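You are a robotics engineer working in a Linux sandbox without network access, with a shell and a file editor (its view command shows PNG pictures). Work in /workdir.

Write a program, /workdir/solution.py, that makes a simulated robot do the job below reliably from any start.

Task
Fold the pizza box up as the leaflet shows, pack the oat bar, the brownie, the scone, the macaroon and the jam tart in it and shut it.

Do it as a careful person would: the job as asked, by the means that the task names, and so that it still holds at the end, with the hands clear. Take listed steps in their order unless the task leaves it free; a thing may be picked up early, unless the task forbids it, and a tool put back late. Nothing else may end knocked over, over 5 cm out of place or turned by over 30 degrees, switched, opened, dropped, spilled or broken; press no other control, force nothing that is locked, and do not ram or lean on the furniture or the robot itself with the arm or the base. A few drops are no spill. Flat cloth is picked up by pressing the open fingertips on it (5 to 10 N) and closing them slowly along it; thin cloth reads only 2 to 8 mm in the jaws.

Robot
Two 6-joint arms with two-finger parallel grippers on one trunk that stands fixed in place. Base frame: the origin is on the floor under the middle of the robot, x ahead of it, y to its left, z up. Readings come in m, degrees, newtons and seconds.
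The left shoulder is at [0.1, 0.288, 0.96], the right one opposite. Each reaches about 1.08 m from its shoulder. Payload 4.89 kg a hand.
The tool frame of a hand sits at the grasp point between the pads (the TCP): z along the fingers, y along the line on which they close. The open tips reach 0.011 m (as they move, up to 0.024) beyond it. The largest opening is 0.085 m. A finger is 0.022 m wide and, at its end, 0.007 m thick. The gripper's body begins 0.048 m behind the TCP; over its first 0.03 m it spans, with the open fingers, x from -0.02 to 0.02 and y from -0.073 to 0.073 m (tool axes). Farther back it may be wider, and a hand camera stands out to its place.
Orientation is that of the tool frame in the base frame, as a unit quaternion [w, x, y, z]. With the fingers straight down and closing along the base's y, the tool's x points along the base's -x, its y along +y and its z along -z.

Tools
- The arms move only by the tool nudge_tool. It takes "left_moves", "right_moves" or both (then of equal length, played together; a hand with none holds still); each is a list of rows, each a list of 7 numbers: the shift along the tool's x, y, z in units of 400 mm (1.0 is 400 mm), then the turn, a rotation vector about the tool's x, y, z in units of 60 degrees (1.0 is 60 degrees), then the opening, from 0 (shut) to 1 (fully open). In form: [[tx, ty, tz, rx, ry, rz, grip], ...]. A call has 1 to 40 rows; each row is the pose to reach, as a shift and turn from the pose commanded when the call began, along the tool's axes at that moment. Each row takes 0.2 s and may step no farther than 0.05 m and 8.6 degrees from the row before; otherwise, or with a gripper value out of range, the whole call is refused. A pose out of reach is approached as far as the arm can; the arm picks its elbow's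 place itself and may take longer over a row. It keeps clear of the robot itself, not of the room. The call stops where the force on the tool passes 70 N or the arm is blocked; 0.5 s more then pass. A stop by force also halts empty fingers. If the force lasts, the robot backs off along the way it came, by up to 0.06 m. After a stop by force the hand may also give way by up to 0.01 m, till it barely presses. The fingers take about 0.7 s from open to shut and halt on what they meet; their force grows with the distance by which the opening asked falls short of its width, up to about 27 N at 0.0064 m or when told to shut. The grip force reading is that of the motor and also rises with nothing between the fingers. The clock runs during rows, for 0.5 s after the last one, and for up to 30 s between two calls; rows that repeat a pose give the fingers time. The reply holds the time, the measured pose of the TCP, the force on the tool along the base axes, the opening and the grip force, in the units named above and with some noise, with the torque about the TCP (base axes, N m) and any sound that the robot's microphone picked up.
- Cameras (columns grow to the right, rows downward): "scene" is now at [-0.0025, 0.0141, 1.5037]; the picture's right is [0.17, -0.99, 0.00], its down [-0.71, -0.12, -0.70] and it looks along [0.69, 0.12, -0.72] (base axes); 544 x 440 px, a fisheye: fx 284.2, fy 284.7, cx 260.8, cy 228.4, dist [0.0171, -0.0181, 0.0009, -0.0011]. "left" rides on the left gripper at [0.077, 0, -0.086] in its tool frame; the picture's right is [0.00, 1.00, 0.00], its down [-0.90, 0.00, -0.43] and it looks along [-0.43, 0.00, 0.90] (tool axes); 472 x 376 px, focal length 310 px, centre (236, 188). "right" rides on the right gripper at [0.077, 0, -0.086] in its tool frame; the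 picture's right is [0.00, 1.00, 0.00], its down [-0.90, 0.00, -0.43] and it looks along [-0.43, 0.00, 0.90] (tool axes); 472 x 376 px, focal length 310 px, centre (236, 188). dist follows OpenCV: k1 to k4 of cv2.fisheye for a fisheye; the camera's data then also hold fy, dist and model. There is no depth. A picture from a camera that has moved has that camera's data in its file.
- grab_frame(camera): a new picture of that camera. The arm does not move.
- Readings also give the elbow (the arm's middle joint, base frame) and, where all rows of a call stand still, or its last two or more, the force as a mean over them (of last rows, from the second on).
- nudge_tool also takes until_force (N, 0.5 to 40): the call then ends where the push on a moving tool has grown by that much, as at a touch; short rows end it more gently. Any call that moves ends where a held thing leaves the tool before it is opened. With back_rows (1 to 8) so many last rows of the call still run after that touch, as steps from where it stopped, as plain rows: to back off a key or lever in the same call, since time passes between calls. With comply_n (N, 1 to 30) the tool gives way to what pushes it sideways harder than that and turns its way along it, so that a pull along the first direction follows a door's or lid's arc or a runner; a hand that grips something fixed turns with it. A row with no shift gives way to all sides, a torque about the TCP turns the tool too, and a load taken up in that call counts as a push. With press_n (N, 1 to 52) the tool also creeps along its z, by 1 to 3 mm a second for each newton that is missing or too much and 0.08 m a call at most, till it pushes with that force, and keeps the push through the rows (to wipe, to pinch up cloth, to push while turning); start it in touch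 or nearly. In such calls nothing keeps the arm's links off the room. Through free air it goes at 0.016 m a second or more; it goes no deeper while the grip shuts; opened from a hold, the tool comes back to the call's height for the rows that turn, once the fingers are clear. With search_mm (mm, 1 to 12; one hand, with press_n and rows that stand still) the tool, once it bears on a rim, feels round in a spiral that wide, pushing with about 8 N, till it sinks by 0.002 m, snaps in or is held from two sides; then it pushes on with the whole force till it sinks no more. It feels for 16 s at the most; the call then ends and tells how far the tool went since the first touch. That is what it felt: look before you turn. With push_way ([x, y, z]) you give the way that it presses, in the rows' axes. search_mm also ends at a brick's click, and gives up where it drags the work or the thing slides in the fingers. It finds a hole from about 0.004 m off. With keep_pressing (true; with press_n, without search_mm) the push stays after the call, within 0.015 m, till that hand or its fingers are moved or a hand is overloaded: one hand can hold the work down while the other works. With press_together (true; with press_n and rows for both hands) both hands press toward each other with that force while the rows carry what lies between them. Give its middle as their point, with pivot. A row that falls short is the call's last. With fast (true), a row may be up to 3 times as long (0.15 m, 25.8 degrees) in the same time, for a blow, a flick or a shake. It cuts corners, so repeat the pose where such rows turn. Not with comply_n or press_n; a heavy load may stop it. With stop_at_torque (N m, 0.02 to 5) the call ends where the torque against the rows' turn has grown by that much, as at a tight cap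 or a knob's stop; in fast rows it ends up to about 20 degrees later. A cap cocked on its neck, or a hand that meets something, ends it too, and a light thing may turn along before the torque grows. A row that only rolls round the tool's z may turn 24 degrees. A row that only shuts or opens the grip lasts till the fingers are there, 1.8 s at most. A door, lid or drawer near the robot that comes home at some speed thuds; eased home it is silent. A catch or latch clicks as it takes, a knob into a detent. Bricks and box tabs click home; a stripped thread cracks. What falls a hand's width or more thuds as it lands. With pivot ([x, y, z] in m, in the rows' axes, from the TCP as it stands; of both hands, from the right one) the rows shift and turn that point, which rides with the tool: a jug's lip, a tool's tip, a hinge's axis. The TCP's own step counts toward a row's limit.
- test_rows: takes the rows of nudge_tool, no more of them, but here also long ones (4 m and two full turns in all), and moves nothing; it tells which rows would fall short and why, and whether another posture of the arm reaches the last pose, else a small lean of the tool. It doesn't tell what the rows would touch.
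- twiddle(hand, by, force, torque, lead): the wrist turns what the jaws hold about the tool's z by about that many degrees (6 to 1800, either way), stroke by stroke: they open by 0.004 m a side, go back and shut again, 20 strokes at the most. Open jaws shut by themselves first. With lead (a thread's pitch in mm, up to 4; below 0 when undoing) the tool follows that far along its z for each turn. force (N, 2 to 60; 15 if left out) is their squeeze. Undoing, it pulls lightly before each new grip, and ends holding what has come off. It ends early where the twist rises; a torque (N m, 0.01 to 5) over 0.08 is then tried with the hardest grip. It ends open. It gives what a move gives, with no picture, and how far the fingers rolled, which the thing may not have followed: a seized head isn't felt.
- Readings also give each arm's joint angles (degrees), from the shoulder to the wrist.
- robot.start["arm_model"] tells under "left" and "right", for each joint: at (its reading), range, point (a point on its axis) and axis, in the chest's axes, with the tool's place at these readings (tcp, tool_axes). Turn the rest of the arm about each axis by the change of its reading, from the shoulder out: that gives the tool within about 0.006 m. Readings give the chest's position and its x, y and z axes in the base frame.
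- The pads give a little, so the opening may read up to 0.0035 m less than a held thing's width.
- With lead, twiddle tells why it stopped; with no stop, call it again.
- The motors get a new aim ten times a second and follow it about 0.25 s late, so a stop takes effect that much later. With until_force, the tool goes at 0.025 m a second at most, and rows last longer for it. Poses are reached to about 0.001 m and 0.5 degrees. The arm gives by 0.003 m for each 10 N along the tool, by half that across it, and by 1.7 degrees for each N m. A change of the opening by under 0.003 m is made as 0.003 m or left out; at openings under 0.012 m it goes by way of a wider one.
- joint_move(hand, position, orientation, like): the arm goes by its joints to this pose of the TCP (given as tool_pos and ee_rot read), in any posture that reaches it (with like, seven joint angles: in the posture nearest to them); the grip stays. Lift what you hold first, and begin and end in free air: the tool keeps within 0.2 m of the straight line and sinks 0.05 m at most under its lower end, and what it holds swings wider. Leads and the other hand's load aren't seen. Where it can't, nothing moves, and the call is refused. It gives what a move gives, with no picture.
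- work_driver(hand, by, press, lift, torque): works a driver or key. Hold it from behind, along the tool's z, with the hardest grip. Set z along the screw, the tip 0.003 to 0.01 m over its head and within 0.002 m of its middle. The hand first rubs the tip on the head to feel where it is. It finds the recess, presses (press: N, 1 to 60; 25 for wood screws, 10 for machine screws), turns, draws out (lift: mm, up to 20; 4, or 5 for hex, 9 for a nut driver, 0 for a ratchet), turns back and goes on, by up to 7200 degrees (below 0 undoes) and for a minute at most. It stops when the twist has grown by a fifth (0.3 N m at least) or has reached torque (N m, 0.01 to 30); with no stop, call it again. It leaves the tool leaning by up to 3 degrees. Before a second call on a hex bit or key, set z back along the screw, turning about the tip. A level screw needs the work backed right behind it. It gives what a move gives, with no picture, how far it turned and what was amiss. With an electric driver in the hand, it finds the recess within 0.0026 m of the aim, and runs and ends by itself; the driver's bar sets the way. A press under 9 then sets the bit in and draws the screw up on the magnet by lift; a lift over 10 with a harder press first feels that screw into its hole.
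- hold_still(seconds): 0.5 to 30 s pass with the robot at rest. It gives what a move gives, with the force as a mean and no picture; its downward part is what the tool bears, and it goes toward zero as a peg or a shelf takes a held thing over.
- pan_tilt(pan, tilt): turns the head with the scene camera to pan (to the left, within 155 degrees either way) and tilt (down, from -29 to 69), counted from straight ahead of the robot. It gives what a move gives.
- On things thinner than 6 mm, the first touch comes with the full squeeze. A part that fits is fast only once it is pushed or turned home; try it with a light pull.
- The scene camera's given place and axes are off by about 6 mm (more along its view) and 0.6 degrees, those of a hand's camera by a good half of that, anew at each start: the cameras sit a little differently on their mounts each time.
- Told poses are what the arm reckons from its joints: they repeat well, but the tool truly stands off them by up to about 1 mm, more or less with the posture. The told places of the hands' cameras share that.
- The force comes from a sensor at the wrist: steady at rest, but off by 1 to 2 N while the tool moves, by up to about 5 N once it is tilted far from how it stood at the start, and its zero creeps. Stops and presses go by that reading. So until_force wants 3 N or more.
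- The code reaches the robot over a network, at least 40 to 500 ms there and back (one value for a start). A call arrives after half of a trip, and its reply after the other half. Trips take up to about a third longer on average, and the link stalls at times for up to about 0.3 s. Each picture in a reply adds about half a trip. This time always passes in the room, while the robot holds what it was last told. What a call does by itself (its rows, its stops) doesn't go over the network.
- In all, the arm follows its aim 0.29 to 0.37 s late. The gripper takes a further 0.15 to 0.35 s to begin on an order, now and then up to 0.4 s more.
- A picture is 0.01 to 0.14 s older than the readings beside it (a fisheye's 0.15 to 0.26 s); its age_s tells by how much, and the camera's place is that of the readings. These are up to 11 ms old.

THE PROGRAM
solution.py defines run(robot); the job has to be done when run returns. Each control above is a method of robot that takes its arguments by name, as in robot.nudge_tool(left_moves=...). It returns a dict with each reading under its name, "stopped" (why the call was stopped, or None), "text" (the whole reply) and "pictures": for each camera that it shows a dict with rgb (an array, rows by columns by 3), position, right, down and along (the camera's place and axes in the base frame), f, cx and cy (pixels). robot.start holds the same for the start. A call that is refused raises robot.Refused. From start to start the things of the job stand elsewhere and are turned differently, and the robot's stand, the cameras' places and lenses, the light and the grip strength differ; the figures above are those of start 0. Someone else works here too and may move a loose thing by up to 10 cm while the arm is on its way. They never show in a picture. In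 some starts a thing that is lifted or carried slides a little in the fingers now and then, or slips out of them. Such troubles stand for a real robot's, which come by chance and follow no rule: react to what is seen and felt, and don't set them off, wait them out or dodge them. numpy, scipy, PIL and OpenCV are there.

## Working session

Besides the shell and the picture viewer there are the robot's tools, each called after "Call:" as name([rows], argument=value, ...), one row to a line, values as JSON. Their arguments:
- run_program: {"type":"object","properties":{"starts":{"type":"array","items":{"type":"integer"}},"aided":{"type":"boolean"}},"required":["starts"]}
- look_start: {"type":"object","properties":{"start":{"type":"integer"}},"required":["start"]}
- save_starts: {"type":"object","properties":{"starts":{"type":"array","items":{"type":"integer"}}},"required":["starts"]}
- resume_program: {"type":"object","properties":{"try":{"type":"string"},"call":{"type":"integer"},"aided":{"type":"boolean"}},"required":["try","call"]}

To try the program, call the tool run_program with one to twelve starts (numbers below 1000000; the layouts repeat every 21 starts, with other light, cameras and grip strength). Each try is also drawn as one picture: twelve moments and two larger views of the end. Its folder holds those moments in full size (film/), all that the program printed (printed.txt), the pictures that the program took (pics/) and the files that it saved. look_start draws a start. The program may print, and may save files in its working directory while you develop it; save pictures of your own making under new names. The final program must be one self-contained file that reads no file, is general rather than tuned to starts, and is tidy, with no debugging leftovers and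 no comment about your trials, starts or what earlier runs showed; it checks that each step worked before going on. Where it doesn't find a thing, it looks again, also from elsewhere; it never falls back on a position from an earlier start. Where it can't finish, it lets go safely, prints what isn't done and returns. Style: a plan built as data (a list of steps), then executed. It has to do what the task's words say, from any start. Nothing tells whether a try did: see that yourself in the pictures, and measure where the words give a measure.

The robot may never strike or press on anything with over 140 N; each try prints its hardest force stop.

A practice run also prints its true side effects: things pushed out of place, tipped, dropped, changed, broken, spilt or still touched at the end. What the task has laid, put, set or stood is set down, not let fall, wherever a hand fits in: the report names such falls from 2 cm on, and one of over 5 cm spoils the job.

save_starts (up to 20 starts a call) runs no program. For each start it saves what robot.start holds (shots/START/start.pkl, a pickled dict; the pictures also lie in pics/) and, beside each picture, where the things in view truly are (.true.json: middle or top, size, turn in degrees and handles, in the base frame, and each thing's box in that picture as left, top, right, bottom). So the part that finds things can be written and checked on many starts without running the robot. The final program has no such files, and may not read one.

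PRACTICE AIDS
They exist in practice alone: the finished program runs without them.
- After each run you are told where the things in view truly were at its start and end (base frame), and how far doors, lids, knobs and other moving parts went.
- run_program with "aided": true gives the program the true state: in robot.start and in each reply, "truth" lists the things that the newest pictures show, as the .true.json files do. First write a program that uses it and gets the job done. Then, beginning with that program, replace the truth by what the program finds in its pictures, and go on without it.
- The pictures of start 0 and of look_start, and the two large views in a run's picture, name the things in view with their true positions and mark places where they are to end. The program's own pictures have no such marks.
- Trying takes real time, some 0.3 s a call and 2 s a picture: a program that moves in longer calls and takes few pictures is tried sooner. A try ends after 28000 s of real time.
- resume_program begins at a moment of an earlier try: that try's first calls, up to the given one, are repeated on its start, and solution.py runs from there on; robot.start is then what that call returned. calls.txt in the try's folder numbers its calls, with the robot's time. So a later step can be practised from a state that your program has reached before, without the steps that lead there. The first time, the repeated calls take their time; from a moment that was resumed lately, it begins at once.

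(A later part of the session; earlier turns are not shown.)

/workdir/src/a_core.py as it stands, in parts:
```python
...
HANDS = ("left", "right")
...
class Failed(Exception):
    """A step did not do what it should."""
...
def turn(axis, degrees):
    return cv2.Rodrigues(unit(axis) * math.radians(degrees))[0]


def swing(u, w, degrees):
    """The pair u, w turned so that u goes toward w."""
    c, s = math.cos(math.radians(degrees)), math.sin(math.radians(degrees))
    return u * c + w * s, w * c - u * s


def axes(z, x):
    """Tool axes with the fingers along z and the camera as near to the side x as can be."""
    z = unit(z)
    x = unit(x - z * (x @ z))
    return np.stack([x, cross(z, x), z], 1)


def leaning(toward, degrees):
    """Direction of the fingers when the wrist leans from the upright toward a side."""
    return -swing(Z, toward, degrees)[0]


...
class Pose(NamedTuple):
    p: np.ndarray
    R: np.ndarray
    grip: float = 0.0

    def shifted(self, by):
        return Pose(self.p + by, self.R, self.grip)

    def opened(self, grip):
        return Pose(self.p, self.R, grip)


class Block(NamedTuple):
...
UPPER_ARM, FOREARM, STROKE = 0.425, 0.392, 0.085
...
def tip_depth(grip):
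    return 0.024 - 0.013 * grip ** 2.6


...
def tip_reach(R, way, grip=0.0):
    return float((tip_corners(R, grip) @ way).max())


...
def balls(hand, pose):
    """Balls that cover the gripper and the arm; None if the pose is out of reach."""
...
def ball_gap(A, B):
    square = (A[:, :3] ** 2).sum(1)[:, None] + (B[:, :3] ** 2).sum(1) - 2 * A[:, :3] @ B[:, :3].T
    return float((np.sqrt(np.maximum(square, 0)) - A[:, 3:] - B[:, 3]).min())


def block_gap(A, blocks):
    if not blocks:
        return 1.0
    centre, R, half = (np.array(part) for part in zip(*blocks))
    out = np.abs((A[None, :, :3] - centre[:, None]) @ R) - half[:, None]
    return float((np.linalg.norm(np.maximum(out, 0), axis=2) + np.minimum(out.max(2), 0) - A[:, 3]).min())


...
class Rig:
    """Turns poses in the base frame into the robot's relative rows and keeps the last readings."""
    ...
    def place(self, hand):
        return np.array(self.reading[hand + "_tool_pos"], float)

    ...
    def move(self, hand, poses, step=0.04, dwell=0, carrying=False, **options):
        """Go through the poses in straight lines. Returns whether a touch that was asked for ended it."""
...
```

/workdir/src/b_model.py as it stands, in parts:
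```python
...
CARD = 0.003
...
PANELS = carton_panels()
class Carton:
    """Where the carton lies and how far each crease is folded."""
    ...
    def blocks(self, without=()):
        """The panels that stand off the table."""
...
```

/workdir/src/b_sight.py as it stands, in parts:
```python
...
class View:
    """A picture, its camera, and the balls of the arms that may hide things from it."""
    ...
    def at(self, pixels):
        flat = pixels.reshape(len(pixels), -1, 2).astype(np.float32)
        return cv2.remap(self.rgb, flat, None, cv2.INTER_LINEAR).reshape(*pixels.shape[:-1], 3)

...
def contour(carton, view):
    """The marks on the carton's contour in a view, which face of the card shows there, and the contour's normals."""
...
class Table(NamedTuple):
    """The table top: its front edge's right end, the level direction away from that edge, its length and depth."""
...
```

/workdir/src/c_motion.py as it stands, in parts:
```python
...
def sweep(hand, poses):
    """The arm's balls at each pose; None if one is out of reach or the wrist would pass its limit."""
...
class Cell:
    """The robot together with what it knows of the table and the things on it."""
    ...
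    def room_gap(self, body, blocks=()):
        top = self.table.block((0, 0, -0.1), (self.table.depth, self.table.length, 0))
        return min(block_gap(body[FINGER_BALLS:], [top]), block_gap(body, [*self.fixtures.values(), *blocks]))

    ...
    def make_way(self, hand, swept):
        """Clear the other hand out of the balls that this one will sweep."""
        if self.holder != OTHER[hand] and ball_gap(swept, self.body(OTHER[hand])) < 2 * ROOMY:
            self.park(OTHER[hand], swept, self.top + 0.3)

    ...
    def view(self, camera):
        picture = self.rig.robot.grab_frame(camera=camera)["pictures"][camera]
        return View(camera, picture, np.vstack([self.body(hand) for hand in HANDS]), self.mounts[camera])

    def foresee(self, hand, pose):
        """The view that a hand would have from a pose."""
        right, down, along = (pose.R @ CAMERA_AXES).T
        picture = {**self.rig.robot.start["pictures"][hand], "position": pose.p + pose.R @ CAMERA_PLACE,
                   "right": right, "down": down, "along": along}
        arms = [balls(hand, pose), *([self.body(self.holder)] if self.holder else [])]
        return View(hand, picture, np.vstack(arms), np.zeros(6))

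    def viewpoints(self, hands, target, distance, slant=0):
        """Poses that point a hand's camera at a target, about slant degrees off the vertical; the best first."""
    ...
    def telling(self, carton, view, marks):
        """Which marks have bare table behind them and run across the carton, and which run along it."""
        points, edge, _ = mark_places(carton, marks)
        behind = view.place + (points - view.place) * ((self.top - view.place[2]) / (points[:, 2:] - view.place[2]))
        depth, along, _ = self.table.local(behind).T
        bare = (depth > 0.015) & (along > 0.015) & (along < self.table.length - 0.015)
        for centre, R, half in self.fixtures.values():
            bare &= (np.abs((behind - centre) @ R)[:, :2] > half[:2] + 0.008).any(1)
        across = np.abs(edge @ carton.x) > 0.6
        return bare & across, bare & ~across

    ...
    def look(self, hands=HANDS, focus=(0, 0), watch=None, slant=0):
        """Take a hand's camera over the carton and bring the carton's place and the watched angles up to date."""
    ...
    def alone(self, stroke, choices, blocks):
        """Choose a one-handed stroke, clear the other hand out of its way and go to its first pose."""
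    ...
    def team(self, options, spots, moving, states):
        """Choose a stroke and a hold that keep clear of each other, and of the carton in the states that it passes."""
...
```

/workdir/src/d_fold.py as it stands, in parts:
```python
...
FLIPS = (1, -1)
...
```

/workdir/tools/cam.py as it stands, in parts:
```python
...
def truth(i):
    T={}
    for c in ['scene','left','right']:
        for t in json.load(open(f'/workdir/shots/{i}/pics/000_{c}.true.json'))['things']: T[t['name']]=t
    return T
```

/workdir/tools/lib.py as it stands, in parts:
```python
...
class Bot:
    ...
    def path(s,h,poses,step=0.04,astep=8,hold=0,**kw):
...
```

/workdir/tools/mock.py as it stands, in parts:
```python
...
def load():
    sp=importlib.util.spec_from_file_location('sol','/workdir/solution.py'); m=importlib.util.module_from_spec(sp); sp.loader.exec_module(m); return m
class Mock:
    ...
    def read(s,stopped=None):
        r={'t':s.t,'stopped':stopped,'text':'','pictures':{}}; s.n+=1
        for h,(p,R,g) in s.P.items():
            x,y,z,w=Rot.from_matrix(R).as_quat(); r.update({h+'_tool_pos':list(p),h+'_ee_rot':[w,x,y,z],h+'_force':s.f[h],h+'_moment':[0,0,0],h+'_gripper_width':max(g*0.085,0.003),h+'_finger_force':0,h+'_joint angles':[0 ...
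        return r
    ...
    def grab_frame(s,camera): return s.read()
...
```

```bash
    note("rolled", hand, x, rig.width(hand), rig.force(hand))
    probe(cell)
    cell.carton = carton.folded(wall_state(90, 180))
    try:
        if not 0.007 < rig.width(hand) < 0.012:
            raise Failed("the inner wall did not roll over")
        click_home(cell, hand, helpers[0][1].choice)
    except Failed:
        cell.carton = carton.folded(wall_state(51, 100))
        raise
    finally:
        rig.grip(hand, 0.4)
        cell.rise(hand)
    walls = ("near side", "far side", "near front ear", "far front ear", *with_children("front wall"))
    cell.carton = carton.folded(dict.fromkeys(walls, 90.0))


def click_home(cell, pinching, choice):
    """Push the top of the pinched front wall down until its tabs are in their slots."""
    rig, hand, clicks = cell.rig, OTHER[pinching], cell.rig.clicks
    above, pose = top_press(cell.carton, *choice)[1]
    cell.let_go()
    way = cell.route(hand, above)
    if way is None:
        raise Failed("there is no free way to the wall's top")
    rig.move(hand, way)
    rig.settle(hand)
    rig.move(hand, [pose.shifted(0.008 * Z)], step=0.02)
    for grip, newtons in ((0, 30), (0, 50), (0.125, 52), (0.125, 15), (0, 52), (0.125, 52)):
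        rig.grip(pinching, grip, dwell=2)
        rig.press(hand, newtons, keep_pressing=True)
        note("top", grip, newtons, rig.place(hand)[2] - pose.p[2], rig.width(pinching), rig.clicks - clicks)
        if rig.clicks >= clicks + 2:
            break
    probe(cell)
    rig.shift(hand, 0.05 * Z, step=0.015)
    if rig.clicks < clicks + 2:
        raise Failed("the tabs did not click home")
E
cat > src/e_lid.py <<'E'


# ---------------------------------------------------------------- moving the carton and working its lid

def slide(cell, name, depth, nose, middle):
    """Pinch an upright wall and slide the carton square to the table, its base's middle this far from the edge.
    It goes to the place midway between the arms, plus middle, as far as nose keeps it off the board."""
    rig, table = cell.rig, cell.table
    cell.let_go()
    cell.look()
    start = cell.carton
    centre, R, half = cell.fixtures["board"]
    board = table.local(centre + (grid(np.zeros(3), X, (1, 1), 0.05) * half) @ R.T).reshape(-1, 3)
    room = board[board[:, 0] < depth + 0.2, 1].min(initial=table.length) - nose
    along = min(room, middle - (table.corner + depth * table.inward)[1] / table.R[1, 1])
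    yaw = start.yaw + math.degrees(math.atan2(table.inward @ start.y, table.inward @ start.x))

    def way_by(aside):
        stops = [start.centre, table.corner + table.R @ (depth, min(along, table.local(start.centre)[1]) - aside, 0),
                 table.corner + table.R @ (depth, along, 0)]
        turned = [start.placed(stops[0] + (stops[1] - stops[0]) * t, start.yaw + (yaw - start.yaw) * t)
                  for t in np.linspace(0, 1, 5)]
        return turned + [start.placed(stops[2], yaw)]

    def board_gap(carton):
        return block_gap(np.c_[mark_places(carton, MARKS)[0], np.zeros(len(MARKS))], [cell.fixtures["board"]])

    way = max((way_by(aside) for aside in (0, 0.02, 0.04, 0.06)), key=lambda way: min(0.015, *map(board_gap, way[1:])))

    def pinch(carton, along, lean, flip):
        point, sideways, away, face = carton.plate(name)
        R = axes(-swing(away, sideways, lean)[0], flip * sideways)
        point = point + along * sideways + 0.03 * away + (0.0035 if name == "front wall" else 0) * face
        return Pose(point - R[:, 2] * tip_depth(0), R)

    def stroke(_, along, lean, flip):
        grasps = [pinch(carton, along, lean, flip) for carton in way]
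        return 0.0002 * abs(lean) + 0.05 * abs(along), [grasps[0].shifted(0.06 * Z).opened(0.5), grasps[0].opened(0.5),
                                                         *grasps, grasps[-1].shifted(0.06 * Z).opened(0.4)]

    hand, _, _, poses = cell.alone(stroke, [(0, -0.04, 0.04), (0, -15, 15, -30, 30), FLIPS], [])
    cell.glance(hand)
    if rig.move(hand, poses[1:2], step=0.005, until_force=5):
        raise Failed(f"the fingers came down on the {name}")
    rig.grip(hand, 0)
    if not 0.001 < rig.width(hand) < 0.012:
        raise Failed(f"the {name} is not between the fingers")
    rig.move(hand, poses[2:-1], step=0.012)
    rig.grip(hand, 0.4)
    rig.move(hand, poses[-1:], step=0.025)
    cell.carton = way[-1]
    cell.look()
    if abs(table.local(cell.carton.centre)[0] - depth) > 0.008 or abs(cell.carton.yaw - yaw) > 3:
        raise Failed("the carton did not come along")


def lid_state(total):
    return {"back wall": min(total, 90), "lid": max(total - 90, 0)}


def raise_lid(cell, spots, seconds):
    """Reach under the lid where it overhangs the table and swing it up with the back wall."""
    rig = cell.rig
    width = 0.087 if cell.carton.angles["near wing"] > 45 else 0.117

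    def under(carton, R, total):
        point, _, away, face = carton.folded(lid_state(total)).plate("lid")
        tips = point + 0.03 * away - carton.x * width - face * CARD / 2 + R[:, 2] * 0.012
        across = unit(cross(away, R[:, 2]))
        across *= np.sign(across @ face)
        return Pose(tips - across * tip_reach(R, across) - R[:, 2] * tip_depth(0), R)

    def stroke(carton, veer, lean, roll):
        z = leaning(turn(Z, veer) @ -carton.x, lean)
        arc = [under(carton, axes(z, turn(z, roll) @ Z), total) for total in (0, 25, 50, 75, 90)]
        beside = arc[0].shifted(-0.008 * Z - 0.045 * carton.x)
        return 0.0001 * abs(veer) + 0.003 * (roll % 180 > 0), [beside.shifted(0.09 * Z), beside, arc[0].shifted(-0.008 * Z),
                                                               *arc, arc[2].shifted(-0.05 * carton.x)]

    hand, _, poses = cell.together(stroke, [(0, -20, 20, 40), (55, 65), (0, 90, 180, 270)], spots,
                                   with_children("back wall"), [lid_state(total) for total in (50, 75, 92)])
    arc = [under(cell.carton, poses[0].R, total) for total in np.arange(0, 91, 5)]
    rig.move(hand, poses[1:3], step=0.015)
    rig.move(hand, arc, dwell=1)
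    note("raised", hand, rig.force(hand))
    probe(cell)
    rig.wait(seconds)
    rig.move(hand, [*arc[:7:-1], arc[8].shifted(-0.05 * cell.carton.x)])
    cell.rise(hand)
    cell.carton = cell.carton.folded({"back wall": 38})
    cell.look(focus=(0, -0.08), watch={"back wall": (31, 45, 24, 52, 12, 0)})
    if cell.carton.angles["back wall"] < 18:
        raise Failed("the back wall did not stay up")


def lay_lid(cell, spots):
    """Lay the lid back on the table, which backs it while its wings and flap are folded."""
    begin = cell.carton.angles["back wall"] + 12

    def stroke(carton, x, sideways, flip):
        R, cost = finger_axes(-carton.y, 0, sideways, flip)
        poses = []
        for total in np.linspace(begin, 0, 8):
            point, _, away, face = carton.folded(lid_state(total)).plate("lid")
            touch = point + 0.02 * away + x * carton.x + face * CARD / 2 + 0.011 * carton.y
            poses.append(Pose(touch - carton.x * (R[:, 2] @ carton.x) * tip_depth(0) + Z * tip_reach(R, -Z), R))
        return cost + 0.02 * abs(x), [poses[0].shifted(0.04 * Z), *poses]

    hand, _, poses = cell.together(stroke, [(0, 0.04), (0, -15, 15), FLIPS], spots, with_children("back wall"),
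                                   [lid_state(begin - 12)])
    cell.rig.move(hand, poses[1:], step=0.01)
    cell.rig.wait(4)
    note("laid", hand, cell.rig.force(hand))
    cell.rise(hand)
    cell.carton = cell.carton.folded({"back wall": 0})
    cell.look(focus=(0, -0.12), watch={"back wall": (6, 13, 24, 38)})
    if cell.carton.angles["back wall"] > 12:
        raise Failed("the lid did not stay down")
    cell.carton = cell.carton.folded({"back wall": 0})


def swing_lid(cell):
    """One hand bears on the front wall and guides the flap, the other swings the lid over from behind its crease."""
    rig = cell.rig
    cell.look(focus=(0, -0.02), watch={"back wall": (31, 45, 52)})
    carton = cell.carton
    begin = carton.angles["back wall"] + carton.angles["lid"] - 8

    def behind(veer, x, flip, total):
        point, _, away, face = carton.folded(lid_state(total)).plate("lid")
        toward = turn(Z, veer) @ -carton.y
        R = axes(leaning(toward, np.interp(total, (60, 150), (66, 30))), flip * toward)
        corners = tip_corners(R)
        p = point + 0.05 * away - face * CARD / 2 - corners[np.argmax(corners @ face)]
        return Pose(p + carton.x * (x - (p + R[:, 2] * tip_depth(0) - carton.centre) @ carton.x), R)

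    def push(_, veer, x, flip):
        arc = [behind(veer, x, flip, total) for total in np.linspace(begin, 180, 6)]
        return 0.0001 * abs(veer) + 0.05 * abs(x), [arc[0].shifted(-0.04 * carton.y), *arc]

    def guide(_, x, sideways, flip):
        z = unit(leaning(carton.y, 26) + carton.x * math.tan(math.radians(sideways)))
        R = axes(z, flip * carton.y)
        pose = Pose(carton.at(x, 0.098, 0.053) - 0.002 * flip * R[:, 0] - z * tip_depth(0) + Z * 0.007 * abs(R[2, 1]), R)
        return 0.0002 * abs(sideways) + 0.05 * abs(x), [pose.shifted(0.05 * Z), pose]

    passed = [block for total in (140, 155, 168) for block in carton.folded(lid_state(total)).blocks([*FRONT, "flap"])]
    pushes = cell.rank(cell.options(push, [(0, -20, 20, -35, 35, -50), (0, -0.04, 0.04), FLIPS]), [])
    guides = cell.rank(cell.options(guide, [(0, -0.04, 0.04), (0, 15, -15, 28), FLIPS]), passed)
    pairs = [(a[0] + b[0] + 1.5 * min(ball_gap(a[2], b[2]), ROOMY), a[1], b[1], b[2])
             for a, b in itertools.product(pushes, guides) if a[1].hand != b[1].hand and ball_gap(a[2], b[2]) > 0.005]
    if not pairs:
        raise Failed("the hands cannot both get at the lid")
    _, pusher, hood, body = max(pairs, key=lambda pair: pair[0])
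    cell.make_way(hood.hand, body)
    cell.travel(hood.hand, hood.poses[0])
    cell.glance(hood.hand)
    rig.move(hood.hand, [hood.poses[1].shifted(0.003 * Z)], step=0.02)
    rig.press(hood.hand, 22, keep_pressing=True)
    note("hood", hood.hand, rig.place(hood.hand) - hood.poses[1].p)
    if abs(rig.place(hood.hand)[2] - hood.poses[1].p[2] + 0.002) > 0.004:
        raise Failed("the guiding hand missed the front wall")
    way = cell.route(pusher.hand, pusher.poses[0])
    if way is None:
        raise Failed("there is no free way to the lid")
    rig.move(pusher.hand, way)
    rig.settle(pusher.hand)
    rig.move(pusher.hand, [behind(*pusher.choice, total) for total in np.arange(172, begin, -3)[::-1]], dwell=1)
    note("swung", rig.force(pusher.hand))
    probe(cell)
    aim = rig.aim[hood.hand]
    rig.move(hood.hand, [aim.shifted(0.01 * (Z + carton.y)), aim.shifted(0.05 * (Z + carton.y))], step=0.01)
    rig.move(pusher.hand, [behind(*pusher.choice, total) for total in (175, 178, 181)], dwell=1)
    probe(cell)
    rig.wait(9)
    rig.shift(pusher.hand, 0.06 * Z, step=0.015)
    cell.carton = carton.folded({"back wall": 90, "lid": 90, "near wing": 88, "far wing": 88})


def shut_lid(cell):
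    swing_lid(cell)
    cell.look(watch={"lid": (82, 72, 60, 50)}, slant=40)
    if cell.carton.angles["lid"] < 85:
        raise Failed("the lid did not stay shut")


def clear_hands(cell):
    for hand in HANDS:
        if not cell.park(hand, height=cell.top + 0.3):
            raise Failed(f"the {hand} hand has no free way back")
E
cat > src/g_plan.py <<'E'


# ---------------------------------------------------------------- the plan

class Step(NamedTuple):
    says: str
    action: object
    arguments: tuple = ()


AT_EDGE = 0.058     # from the table's edge to the base's middle while the lid has to overhang
BASE = [(0, 0), (0, 0.025), (0, -0.025), (0.02, 0.045), (0.02, -0.045), (-0.02, 0.045), (-0.02, -0.045)]
BASE_BACK = [(0, -0.02), (0, -0.04), (0.025, -0.035), (-0.02, -0.035), (0, 0)]
BASE_FRONT = [(0, 0.02), (0, 0.04), (0.025, 0.035), (-0.02, 0.035), (0, 0)]
LID = [(0, -0.23), (0.02, -0.23), (0, -0.19), (-0.02, -0.2), (0, -0.27)]

PLAN = [
    Step("find the blank", survey),
    Step("fold the near side up", fold_up, ("near side", (-0.05, 0, 0.05, -0.07), [(0.02, 0.02), (0.04, 0), *BASE], 141)),
    Step("draw the blank to the table's edge", slide, ("near side", AT_EDGE, 0.265, 0.04)),
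    Step("fold the far side up", fold_up, ("far side", (0.05, 0, -0.05), [(-0.018, -0.02), (-0.018, 0.02), *BASE], 141)),
    Step("fold the far front ear in", fold_ear, ("far front ear", BASE_BACK, 147)),
    Step("fold the near front ear in", fold_ear, ("near front ear", BASE_BACK, 147)),
    Step("fold the near back ear in", fold_ear, ("near back ear", BASE_FRONT, 153)),
    Step("fold the far back ear in", fold_ear, ("far back ear", BASE_FRONT, 153)),
    Step("stand the front wall up", raise_front, (BASE_BACK,)),
    Step("roll the front wall over its ears and lock it", roll_wall, (BASE_BACK,)),
    Step("bring the lid within reach of both hands", slide, ("front wall", AT_EDGE, 0.18, 0.13)),
    Step("fold the back wall up", raise_lid, (BASE_FRONT, 1)),
    Step("lay the lid on the table", lay_lid, (BASE_FRONT,)),
    Step("fold the near wing up", fold_up, ("near wing", (0.012, 0.05, -0.025), LID, 146)),
    Step("fold the far wing up", fold_up, ("far wing", (-0.012, -0.05, 0.025), LID, 146)),
    Step("fold the flap up", fold_up, ("flap", (0, 0.025), LID, 155)),
    Step("raise the lid", raise_lid, (BASE_FRONT, 9)),
    Step("push the box fully onto the table", slide, ("front wall", 0.11, 0.17, 0.13)),
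    *(Step(f"pack the {name}", pack, (name,)) for name in PASTRIES),
    Step("shut the lid", shut_lid),
    Step("take the hands away", clear_hands),
]
ATTEMPTS = 4


def withdraw(cell):
    """Take both hands out of whatever they are at, the holding one last."""
    for hand in sorted(HANDS, key=lambda hand: hand == cell.holder) if cell.table else ():
        try:
            if hand == cell.holder:
                cell.let_go()
            cell.rig.back_out(hand, cell.top + CLEAR)
        except Failed as trouble:
            print(f"while backing out, {trouble}")


def carry_out(cell, step):
    for attempt in range(ATTEMPTS):
        try:
            if attempt and step.action is not survey:
                find_again(cell)
            step.action(cell, *step.arguments)
            return True
        except (Failed, cell.rig.robot.Refused) as trouble:
            print(f"{step.says}: {trouble}")
            withdraw(cell)
    return False


def run(robot):
    cell = Cell(robot)
    for done, step in enumerate(PLAN):
        if not carry_out(cell, step):
            print("Not done:", "; ".join(rest.says for rest in PLAN[done:]))
            return
    print("The box is folded, packed and shut.")
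E
```

```text
(no output)
```

```bash
cd /workdir && python3 - <<'E'
p='/workdir/src/a_core.py'; s=open(p).read()
s=s.replace('''    R: np.ndarray
    half: np.ndarray
''','''    R: np.ndarray
    half: np.ndarray
    rounding: float = 0.0
''').replace('''    centre, R, half = (np.array(part) for part in zip(*blocks))''','''    centre, R, half, rounding = (np.array(part) for part in zip(*blocks))''').replace(
'''    return float((np.linalg.norm(np.maximum(out, 0), axis=2) + np.minimum(out.max(2), 0) - A[:, 3]).min())''',
'''    distance = np.linalg.norm(np.maximum(out, 0), axis=2) + np.minimum(out.max(2), 0)
    return float((distance - rounding[:, None] - A[:, 3]).min())''')
open(p,'w').write(s)
p='/workdir/src/c_motion.py'; s=open(p).read()
s=s.replace("for centre, R, half in self.fixtures.values():\n            bare &= (np.abs((behind - centre) @ R)[:, :2] > half[:2] + 0.008).any(1)","for centre, R, half, rounding in self.fixtures.values():\n            bare &= (np.abs((behind - centre) @ R)[:, :2] > half[:2] + rounding + 0.008).any(1)")
open(p,'w').write(s)
p='/workdir/src/e_lid.py'; s=open(p).read()
s=s.replace('centre, R, half = cell.fixtures["board"]','centre, R, half, _ = cell.fixtures["board"]')
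open(p,'w').write(s)
E
cat > src/f_pack.py <<'E'


# ---------------------------------------------------------------- packing

class Kind(NamedTuple):
    size: tuple      # length, width between the fingers, height
    turns: int       # it can be gripped from every so many degrees
    slot: tuple      # its place on the box's base


PASTRIES = {
    "oat bar": Kind((0.066, 0.036, 0.02), 180, (-0.034, 0.033)),
    "brownie": Kind((0.046, 0.046, 0.024), 90, (0.054, -0.033)),
    "scone": Kind((0.05, 0.05, 0.025), 30, (0.038, 0.031)),
    "macaroon": Kind((0.044, 0.044, 0.026), 30, (0.0, -0.033)),
    "jam tart": Kind((0.049, 0.049, 0.02), 30, (-0.053, -0.031)),
}
BOARD = 0.01


class Pastry(NamedTuple):
    foot: np.ndarray
    yaw: float


def pastry_block(name, pastry):
    length, width, height = PASTRIES[name].size
    centre = pastry.foot + height / 2 * Z
    if PASTRIES[name].turns < 90:
        return Block(centre, np.eye(3), np.zeros(3), width / 2)
    return Block(centre, turn(Z, pastry.yaw), np.array([length, width, height]) / 2)


def look_at_pastries(cell, target):
    views = cell.viewpoints(HANDS, target, 0.3)
    if not views:
        raise Failed("no camera gets over the pastries")
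    _, option, body = views[0]
    cell.make_way(option.hand, body)
    cell.travel(option.hand, option.poses[0])
    cell.pastries.update(find_pastries(cell, option.hand))


def squeeze(rig, hand, width):
    """Shut the fingers a little further each time until they bear lightly. Returns the opening."""
    for opening in np.arange(width + 0.002, width - 0.012, -0.001):
        rig.grip(hand, (opening + 0.0045) / STROKE)
        rig.grip(hand, opening / STROKE, dwell=2)
        note("squeeze", round(opening, 4), rig.width(hand), rig.reading[hand + "_finger_force"])
        if rig.reading[hand + "_finger_force"] > 2:
            return opening / STROKE
    raise Failed("there is nothing between the fingers")


def pack(cell, name):
    rig, kind = cell.rig, PASTRIES[name]
    width = kind.size[1]
    board = cell.fixtures["board"]
    cell.fixtures["board"] = board._replace(centre=np.array([*board.centre[:2], cell.top - 0.04]))
    if not cell.fresh:
        cell.look()
    look_at_pastries(cell, np.array([*board.centre[:2], cell.top + 0.02]))
    pastry, carton = cell.pastries[name], cell.carton
    slot = carton.at(*kind.slot, CARD)
    grip = width / STROKE

    def stroke(_, roll, lean, flip, unwind, detour):
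        x = swing(X, Y, pastry.yaw + roll)[0]
        R = axes(leaning(x, lean), x)
        tips = -R[:, 2] * tip_depth(grip) - 0.006 * math.tan(math.radians(lean)) * x
        offset = tips * [1, 1, 0] + (0.003 + tip_reach(R, -Z, grip)) * Z
        spin = (carton.yaw + 90 - 90 * flip - pastry.yaw - roll + 180) % 360 - 180
        spin -= unwind * 360 * np.sign(spin)
        stops = np.array([pastry.foot, pastry.foot - detour * cell.table.inward, slot])
        stops[:, 2] = cell.top + 0.062
        carry = []
        for t in np.linspace(0, 1, 7):
            turned = turn(Z, spin * t)
            foot = np.array([np.interp(t, (0, 1 / 3 if detour else 0, 1), column) for column in stops.T])
            carry.append(Pose(foot + turned @ offset, turned @ R, grip))
        take = Pose(pastry.foot + offset, R, min(1.0, grip + 0.02 / STROKE))
        put = Pose(slot + turned @ offset + 0.0005 * Z, turned @ R, grip + 0.007 / STROKE)
        return (0.0002 * abs(lean) + 0.00001 * abs(spin) + 0.01 * detour,
                [take.shifted(0.08 * Z), take, *carry, put, put.shifted(0.085 * Z)])

    others = [pastry_block(other, found) for other, found in cell.pastries.items() if other != name]
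    hand, choice, _, poses = cell.alone(stroke, [range(0, 360, kind.turns), (0, -12, 12, -24, 24), FLIPS, (0, 1), (0, 0.1)],
                                        carton.blocks() + others)
    note("pack", name, hand, choice)
    probe(cell, hand)
    if rig.move(hand, [poses[1]], step=0.005, until_force=4):
        raise Failed(f"the fingers came down on the {name}")
    holding = squeeze(rig, hand, width)
    rig.move(hand, [pose.opened(holding) for pose in poses[2:-2]], step=0.02, carrying=True)
    note("carried", rig.width(hand), rig.reading[hand + "_finger_force"])
    probe(cell, hand)
    if rig.move(hand, [poses[-2].opened(holding)], step=0.005, until_force=5, carrying=True):
        note("touched", rig.place(hand) - poses[-2].p)
    rig.grip(hand, poses[-2].grip)
    rig.move(hand, poses[-1:], step=0.02)
    cell.pastries[name] = Pastry(slot, carton.yaw)
    cell.look()
    cell.fresh = True
E
cat > src/dev.py <<'E'


# ---- development aids
NAMES={n:'pizza box '+n.replace('near wing','right lid wing').replace('far wing','left lid wing').replace('near','right').replace('far','left').replace('flap','lid flap') for n in PANELS if n!='base'}
SHORT={n:''.join(w[0] for w in n.split()) for n in NAMES}; SHORT.update({'far wing':'fwg','near wing':'nwg','flap':'flap','lid':'lid'})
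SEEN={}; LOG=[]; TRUTH={}
def note(*a): print('   ',*[np.round(x,4) if isinstance(x,(np.ndarray,float)) else x for x in a])
def truth_of(cell,r):
    T={t['name']:t for t in r.get('truth',[])}; TRUTH.update(T)
    ch={SHORT[n]:round(T[k]['now']) for n,k in NAMES.items() if k in T and abs(T[k]['now']-SEEN.get(n,0))>1.5}
    SEEN.update({n:T[k]['now'] for n,k in NAMES.items() if k in T and SHORT[n] in ch})
    if ch: print('     true',ch)
    return T
def true_pose(T):
    M={'pizza box':('centre',0,0),'pizza box right side':('pivot',-0.0915,0),'pizza box left side':('pivot',0.0915,0),'pizza box front wall':('pivot',0,0.0965),'pizza box back wall':('pivot',0,-0.0965)}
    A=np.array([v[1:] for k,v in M.items() if k in T]); B=np.array([T[k][v[0]][:2] for k,v in M.items() if k in T])
    if len(A)<2: return None
    a,b=A-A.mean(0),B-B.mean(0); psi=math.degrees(math.atan2((a[:,0]*b[:,1]-a[:,1]*b[:,0]).sum(),(a*b).sum()))
    return B.mean(0)-turn(Z,psi)[:2,:2]@A.mean(0),psi
def probe(cell,cam=None):
    if cam: cell.view(cam)
def _view(self,camera):
    r=self.rig.robot.grab_frame(camera=camera); self.T=truth_of(self,r)
    v=View(camera,r['pictures'][camera],np.vstack([self.body(h) for h in HANDS]),self.mounts[camera])
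    LOG.append(dict(camera=camera,picture=r['pictures'][camera],arms=v.arms,mount=self.mounts[camera].copy(),truth=self.T,step=STEP[0],t=self.rig.reading.get('t'),
                    carton=self.carton and (self.carton.centre,self.carton.yaw,dict(self.carton.angles)),table=self.table and tuple(self.table),fixtures={k:tuple(b) for k,b in self.fixtures.items()},
                    pastries={k:tuple(b) for k,b in self.pastries.items()},aim={h:tuple(p) for h,p in self.rig.aim.items()}))
    return v
Cell.view=_view
def error(cell):
    tp=true_pose(getattr(cell,'T',{}))
    return '' if tp is None else 'err %s %.1f'%(((cell.carton.centre[:2]-tp[0])*1000).round(1),cell.carton.yaw-tp[1])
_fit=Cell.fit
def fit_logged(self,view,watch):
    c=self.carton; ok=_fit(self,view,watch); LOG[-1]['watch']=watch
    print('     look',len(LOG)-1,view.name,'ok' if ok else 'BAD','moved',((self.carton.centre-c.centre)*1000).round(1)[:2],error(self),{SHORT[n]:round(self.carton.angles[n]) for n in watch} or '')
    return ok
Cell.fit=fit_logged
STEP=['']
_carry_out=carry_out
def carry_out(cell,step):
    STEP[0]=step.says; print('T%.0f'%cell.rig.reading.get('t',0),step.says); ok=_carry_out(cell,step)
    if step.action is survey and ok:
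        print('    ',error(cell),'top %.4f'%cell.top,'table',cell.table.corner[:2].round(3),round(cell.table.length,3),round(cell.table.depth,3),{k:(np.r_[v[:3]*1000,np.degrees(v[3:])]).round(1).tolist() for k,v in cell.mounts.items()})
    return ok
_run=run
def run(robot):
    import pickle
    try: _run(robot)
    finally:
        with open('log.pkl','wb') as f: pickle.dump(LOG,f)
def find_pastries(cell,hand):
    cell.view(hand)
    return {n:Pastry(np.array([*TRUTH[n]['centre'][:2],TRUTH[n]['foot_top_z'][0]]),TRUTH[n]['yaw']) for n in PASTRIES if n in TRUTH}
E
cat > build.sh <<'E'
#!/bin/sh
cd /workdir/src; cat a_core.py b_model.py b_sight.py c_motion.py d_fold.py e_lid.py f_pack.py g_plan.py dev.py $1 > ../solution.py; python3 -m py_compile ../solution.py
E
./build.sh
cat > tools/m2.py <<'E'
"""Kinematic dry run of the whole plan: real scene picture for the room, perfect looks."""
import sys; sys.path.insert(0,'/workdir/tools')
from mock import *
from cam import truth
import io,contextlib
def go(i,verbose):
    S=load(); X,Y,Z=np.eye(3); r=Mock(i); T=truth(i); S.TRUTH.update(T)
    arms0=np.vstack([S.balls(h,S.Rig(r).aim[h]) for h in S.HANDS]); scene=S.View('scene',r.start['pictures']['scene'],arms0,np.zeros(6))
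    b=T['pizza box']; true=S.Carton([*b['centre'][:2],0.74],(b['yaw'])%360-180)
    S.head_view=lambda cell,p:scene; S.search_carton=lambda *a:(0.2,true)
    S.fit_carton=lambda c,*a,**k:(c,[]); S.Cell.view=lambda s,c:None; S.note=lambda *a:None
    ft=S.find_table
    def table(v,c):
        t=ft(v,c); L=max(t.length,1.18) if i%21 in(3,16,17,19,14) else t.length
        if i%21==3: return S.Table(t.corner+t.R[:,1]*(t.length+0.1-1.1),t.inward,1.1,t.depth)
        return t._replace(length=L)
    S.find_table=table; S.feel_table=(lambda f:lambda c:(f(c),0.74)[1])(S.feel_table)
    counts=[]
    def fit(s,view,watch):
        h=s.last; v=s.foresee(h,s.rig.aim[h]); a,b=s.telling(s.carton,v,S.contour(s.carton,v)); counts.append((int(a.sum()),int(b.sum()))); return True
    S.Cell.fit=fit; S.Cell.glance=lambda s,h:None
    tr=S.Cell.travel
    def travel(s,h,g): s.last=h; tr(s,h,g)
    S.Cell.travel=travel
    S.find_pastries=lambda cell,h:{n:S.Pastry(np.array([*T[n]['centre'][:2],0.75]),T[n]['yaw']) for n in S.PASTRIES if n not in cell.pastries}
    nudge=r.nudge_tool
    def nud(until_force=None,**k):
        rows=k.get('left_moves') or k.get('right_moves'); h='left' if 'left_moves' in k else 'right'
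        fn=[f.function for f in __import__('inspect').stack(0)[1:5]]
        touch=until_force and ('lift_edge' in fn or 'feel_table' in fn) and 'together' not in fn and 'hold' not in fn
        z0=r.P[h][0].copy(); out=nudge(until_force=until_force if touch else None,**k)
        if not k.get('press_n'):
            f=np.array([0,0,0.])
            if {'lift_edge','push_over','raise_front'}&set(fn) and not {'travel','rise'}&set(fn) and not touch and rows[-1]==rows[-2 if len(rows)>1 else -1] and len(rows)>4: f=np.array([0,0,9.])
            r.f[h]=list(f); out=r.read(out['stopped'])
        elif k['press_n']>=50: out['text']='heard: click, click'
        elif k['press_n']==22: r.P[h][0]=r.P[h][0]-0.005*Z; out=r.read()
        if 'roll_wall' in fn: out[h+'_gripper_width']=0.0092
        out[h+'_finger_force']=3
        return out
    r.nudge_tool=nud
    info=[]; team=S.Cell.team
    def team2(s,*a):
        o,hold,body=team(s,*a); sw=np.vstack(S.sweep(o.hand,o.poses)); info.append(f"{o.hand[0]}{o.choice}{'H' if hold else 'k'}{S.ball_gap(sw,body)*1000:.0f}"); return o,hold,body
    S.Cell.team=team2; alone=S.Cell.alone
    def alone2(s,*a):
        o=alone(s,*a); g=min(s.room_gap(b,a[2]) for b in S.sweep(o.hand,o.poses)); info.append(f"{o.hand[0]}{o.choice}g{g*1000:.0f}"); return o
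    S.Cell.alone=alone2
    cell=S.Cell(r); t0=time.time()
    for st in S.PLAN:
        t1=time.time(); info.clear(); n=len(counts)
        try: st.action(cell,*st.arguments)
        except S.Failed as e: print(i,'FAILED',st.says,e,info); return
        if verbose: print(f"T{r.t:.0f} cpu{time.time()-t1:.1f}",st.says,*info,counts[n:])
    print(i,'ok sim',round(r.t),'calls',r.n,'cpu',round(time.time()-t0),'looks',len(counts),'weakest',sorted(counts,key=min)[:3])
for a in sys.argv[1:]: go(int(a.rstrip('v')),a.endswith('v'))
E
python3 tools/m2.py 10v
```

```text
T56 cpu0.7 find the blank l(0, 0, 1)g48 []
T141 cpu2.2 fold the near side up l(-0.05, 0, 0, 1)H25 l(-0.05, 0, 0, 1)H29 [(48, 71), (36, 71), (32, 75)]
T172 cpu0.5 draw the blank to the table's edge l(0, 0, 1)g59 [(38, 79), (32, 57)]
T237 cpu2.2 fold the far side up l(0.05, 0, 0, 1)H65 l(0.05, 0, 0, 1)k28 [(30, 66), (28, 65), (24, 74)]
T261 cpu0.4 fold the far front ear in l(1,)k20 []
T297 cpu0.6 fold the near front ear in l(-1,)k23 [(25, 78)]
T348 cpu0.6 fold the near back ear in r(-1,)H30 [(17, 55)]
T380 cpu0.5 fold the far back ear in r(1,)k12 [(12, 50)]
10 FAILED stand the front wall up the front wall was not felt ['l(0, 0, 0, 1)H58', 'l(22, 0, 1)H33']
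```

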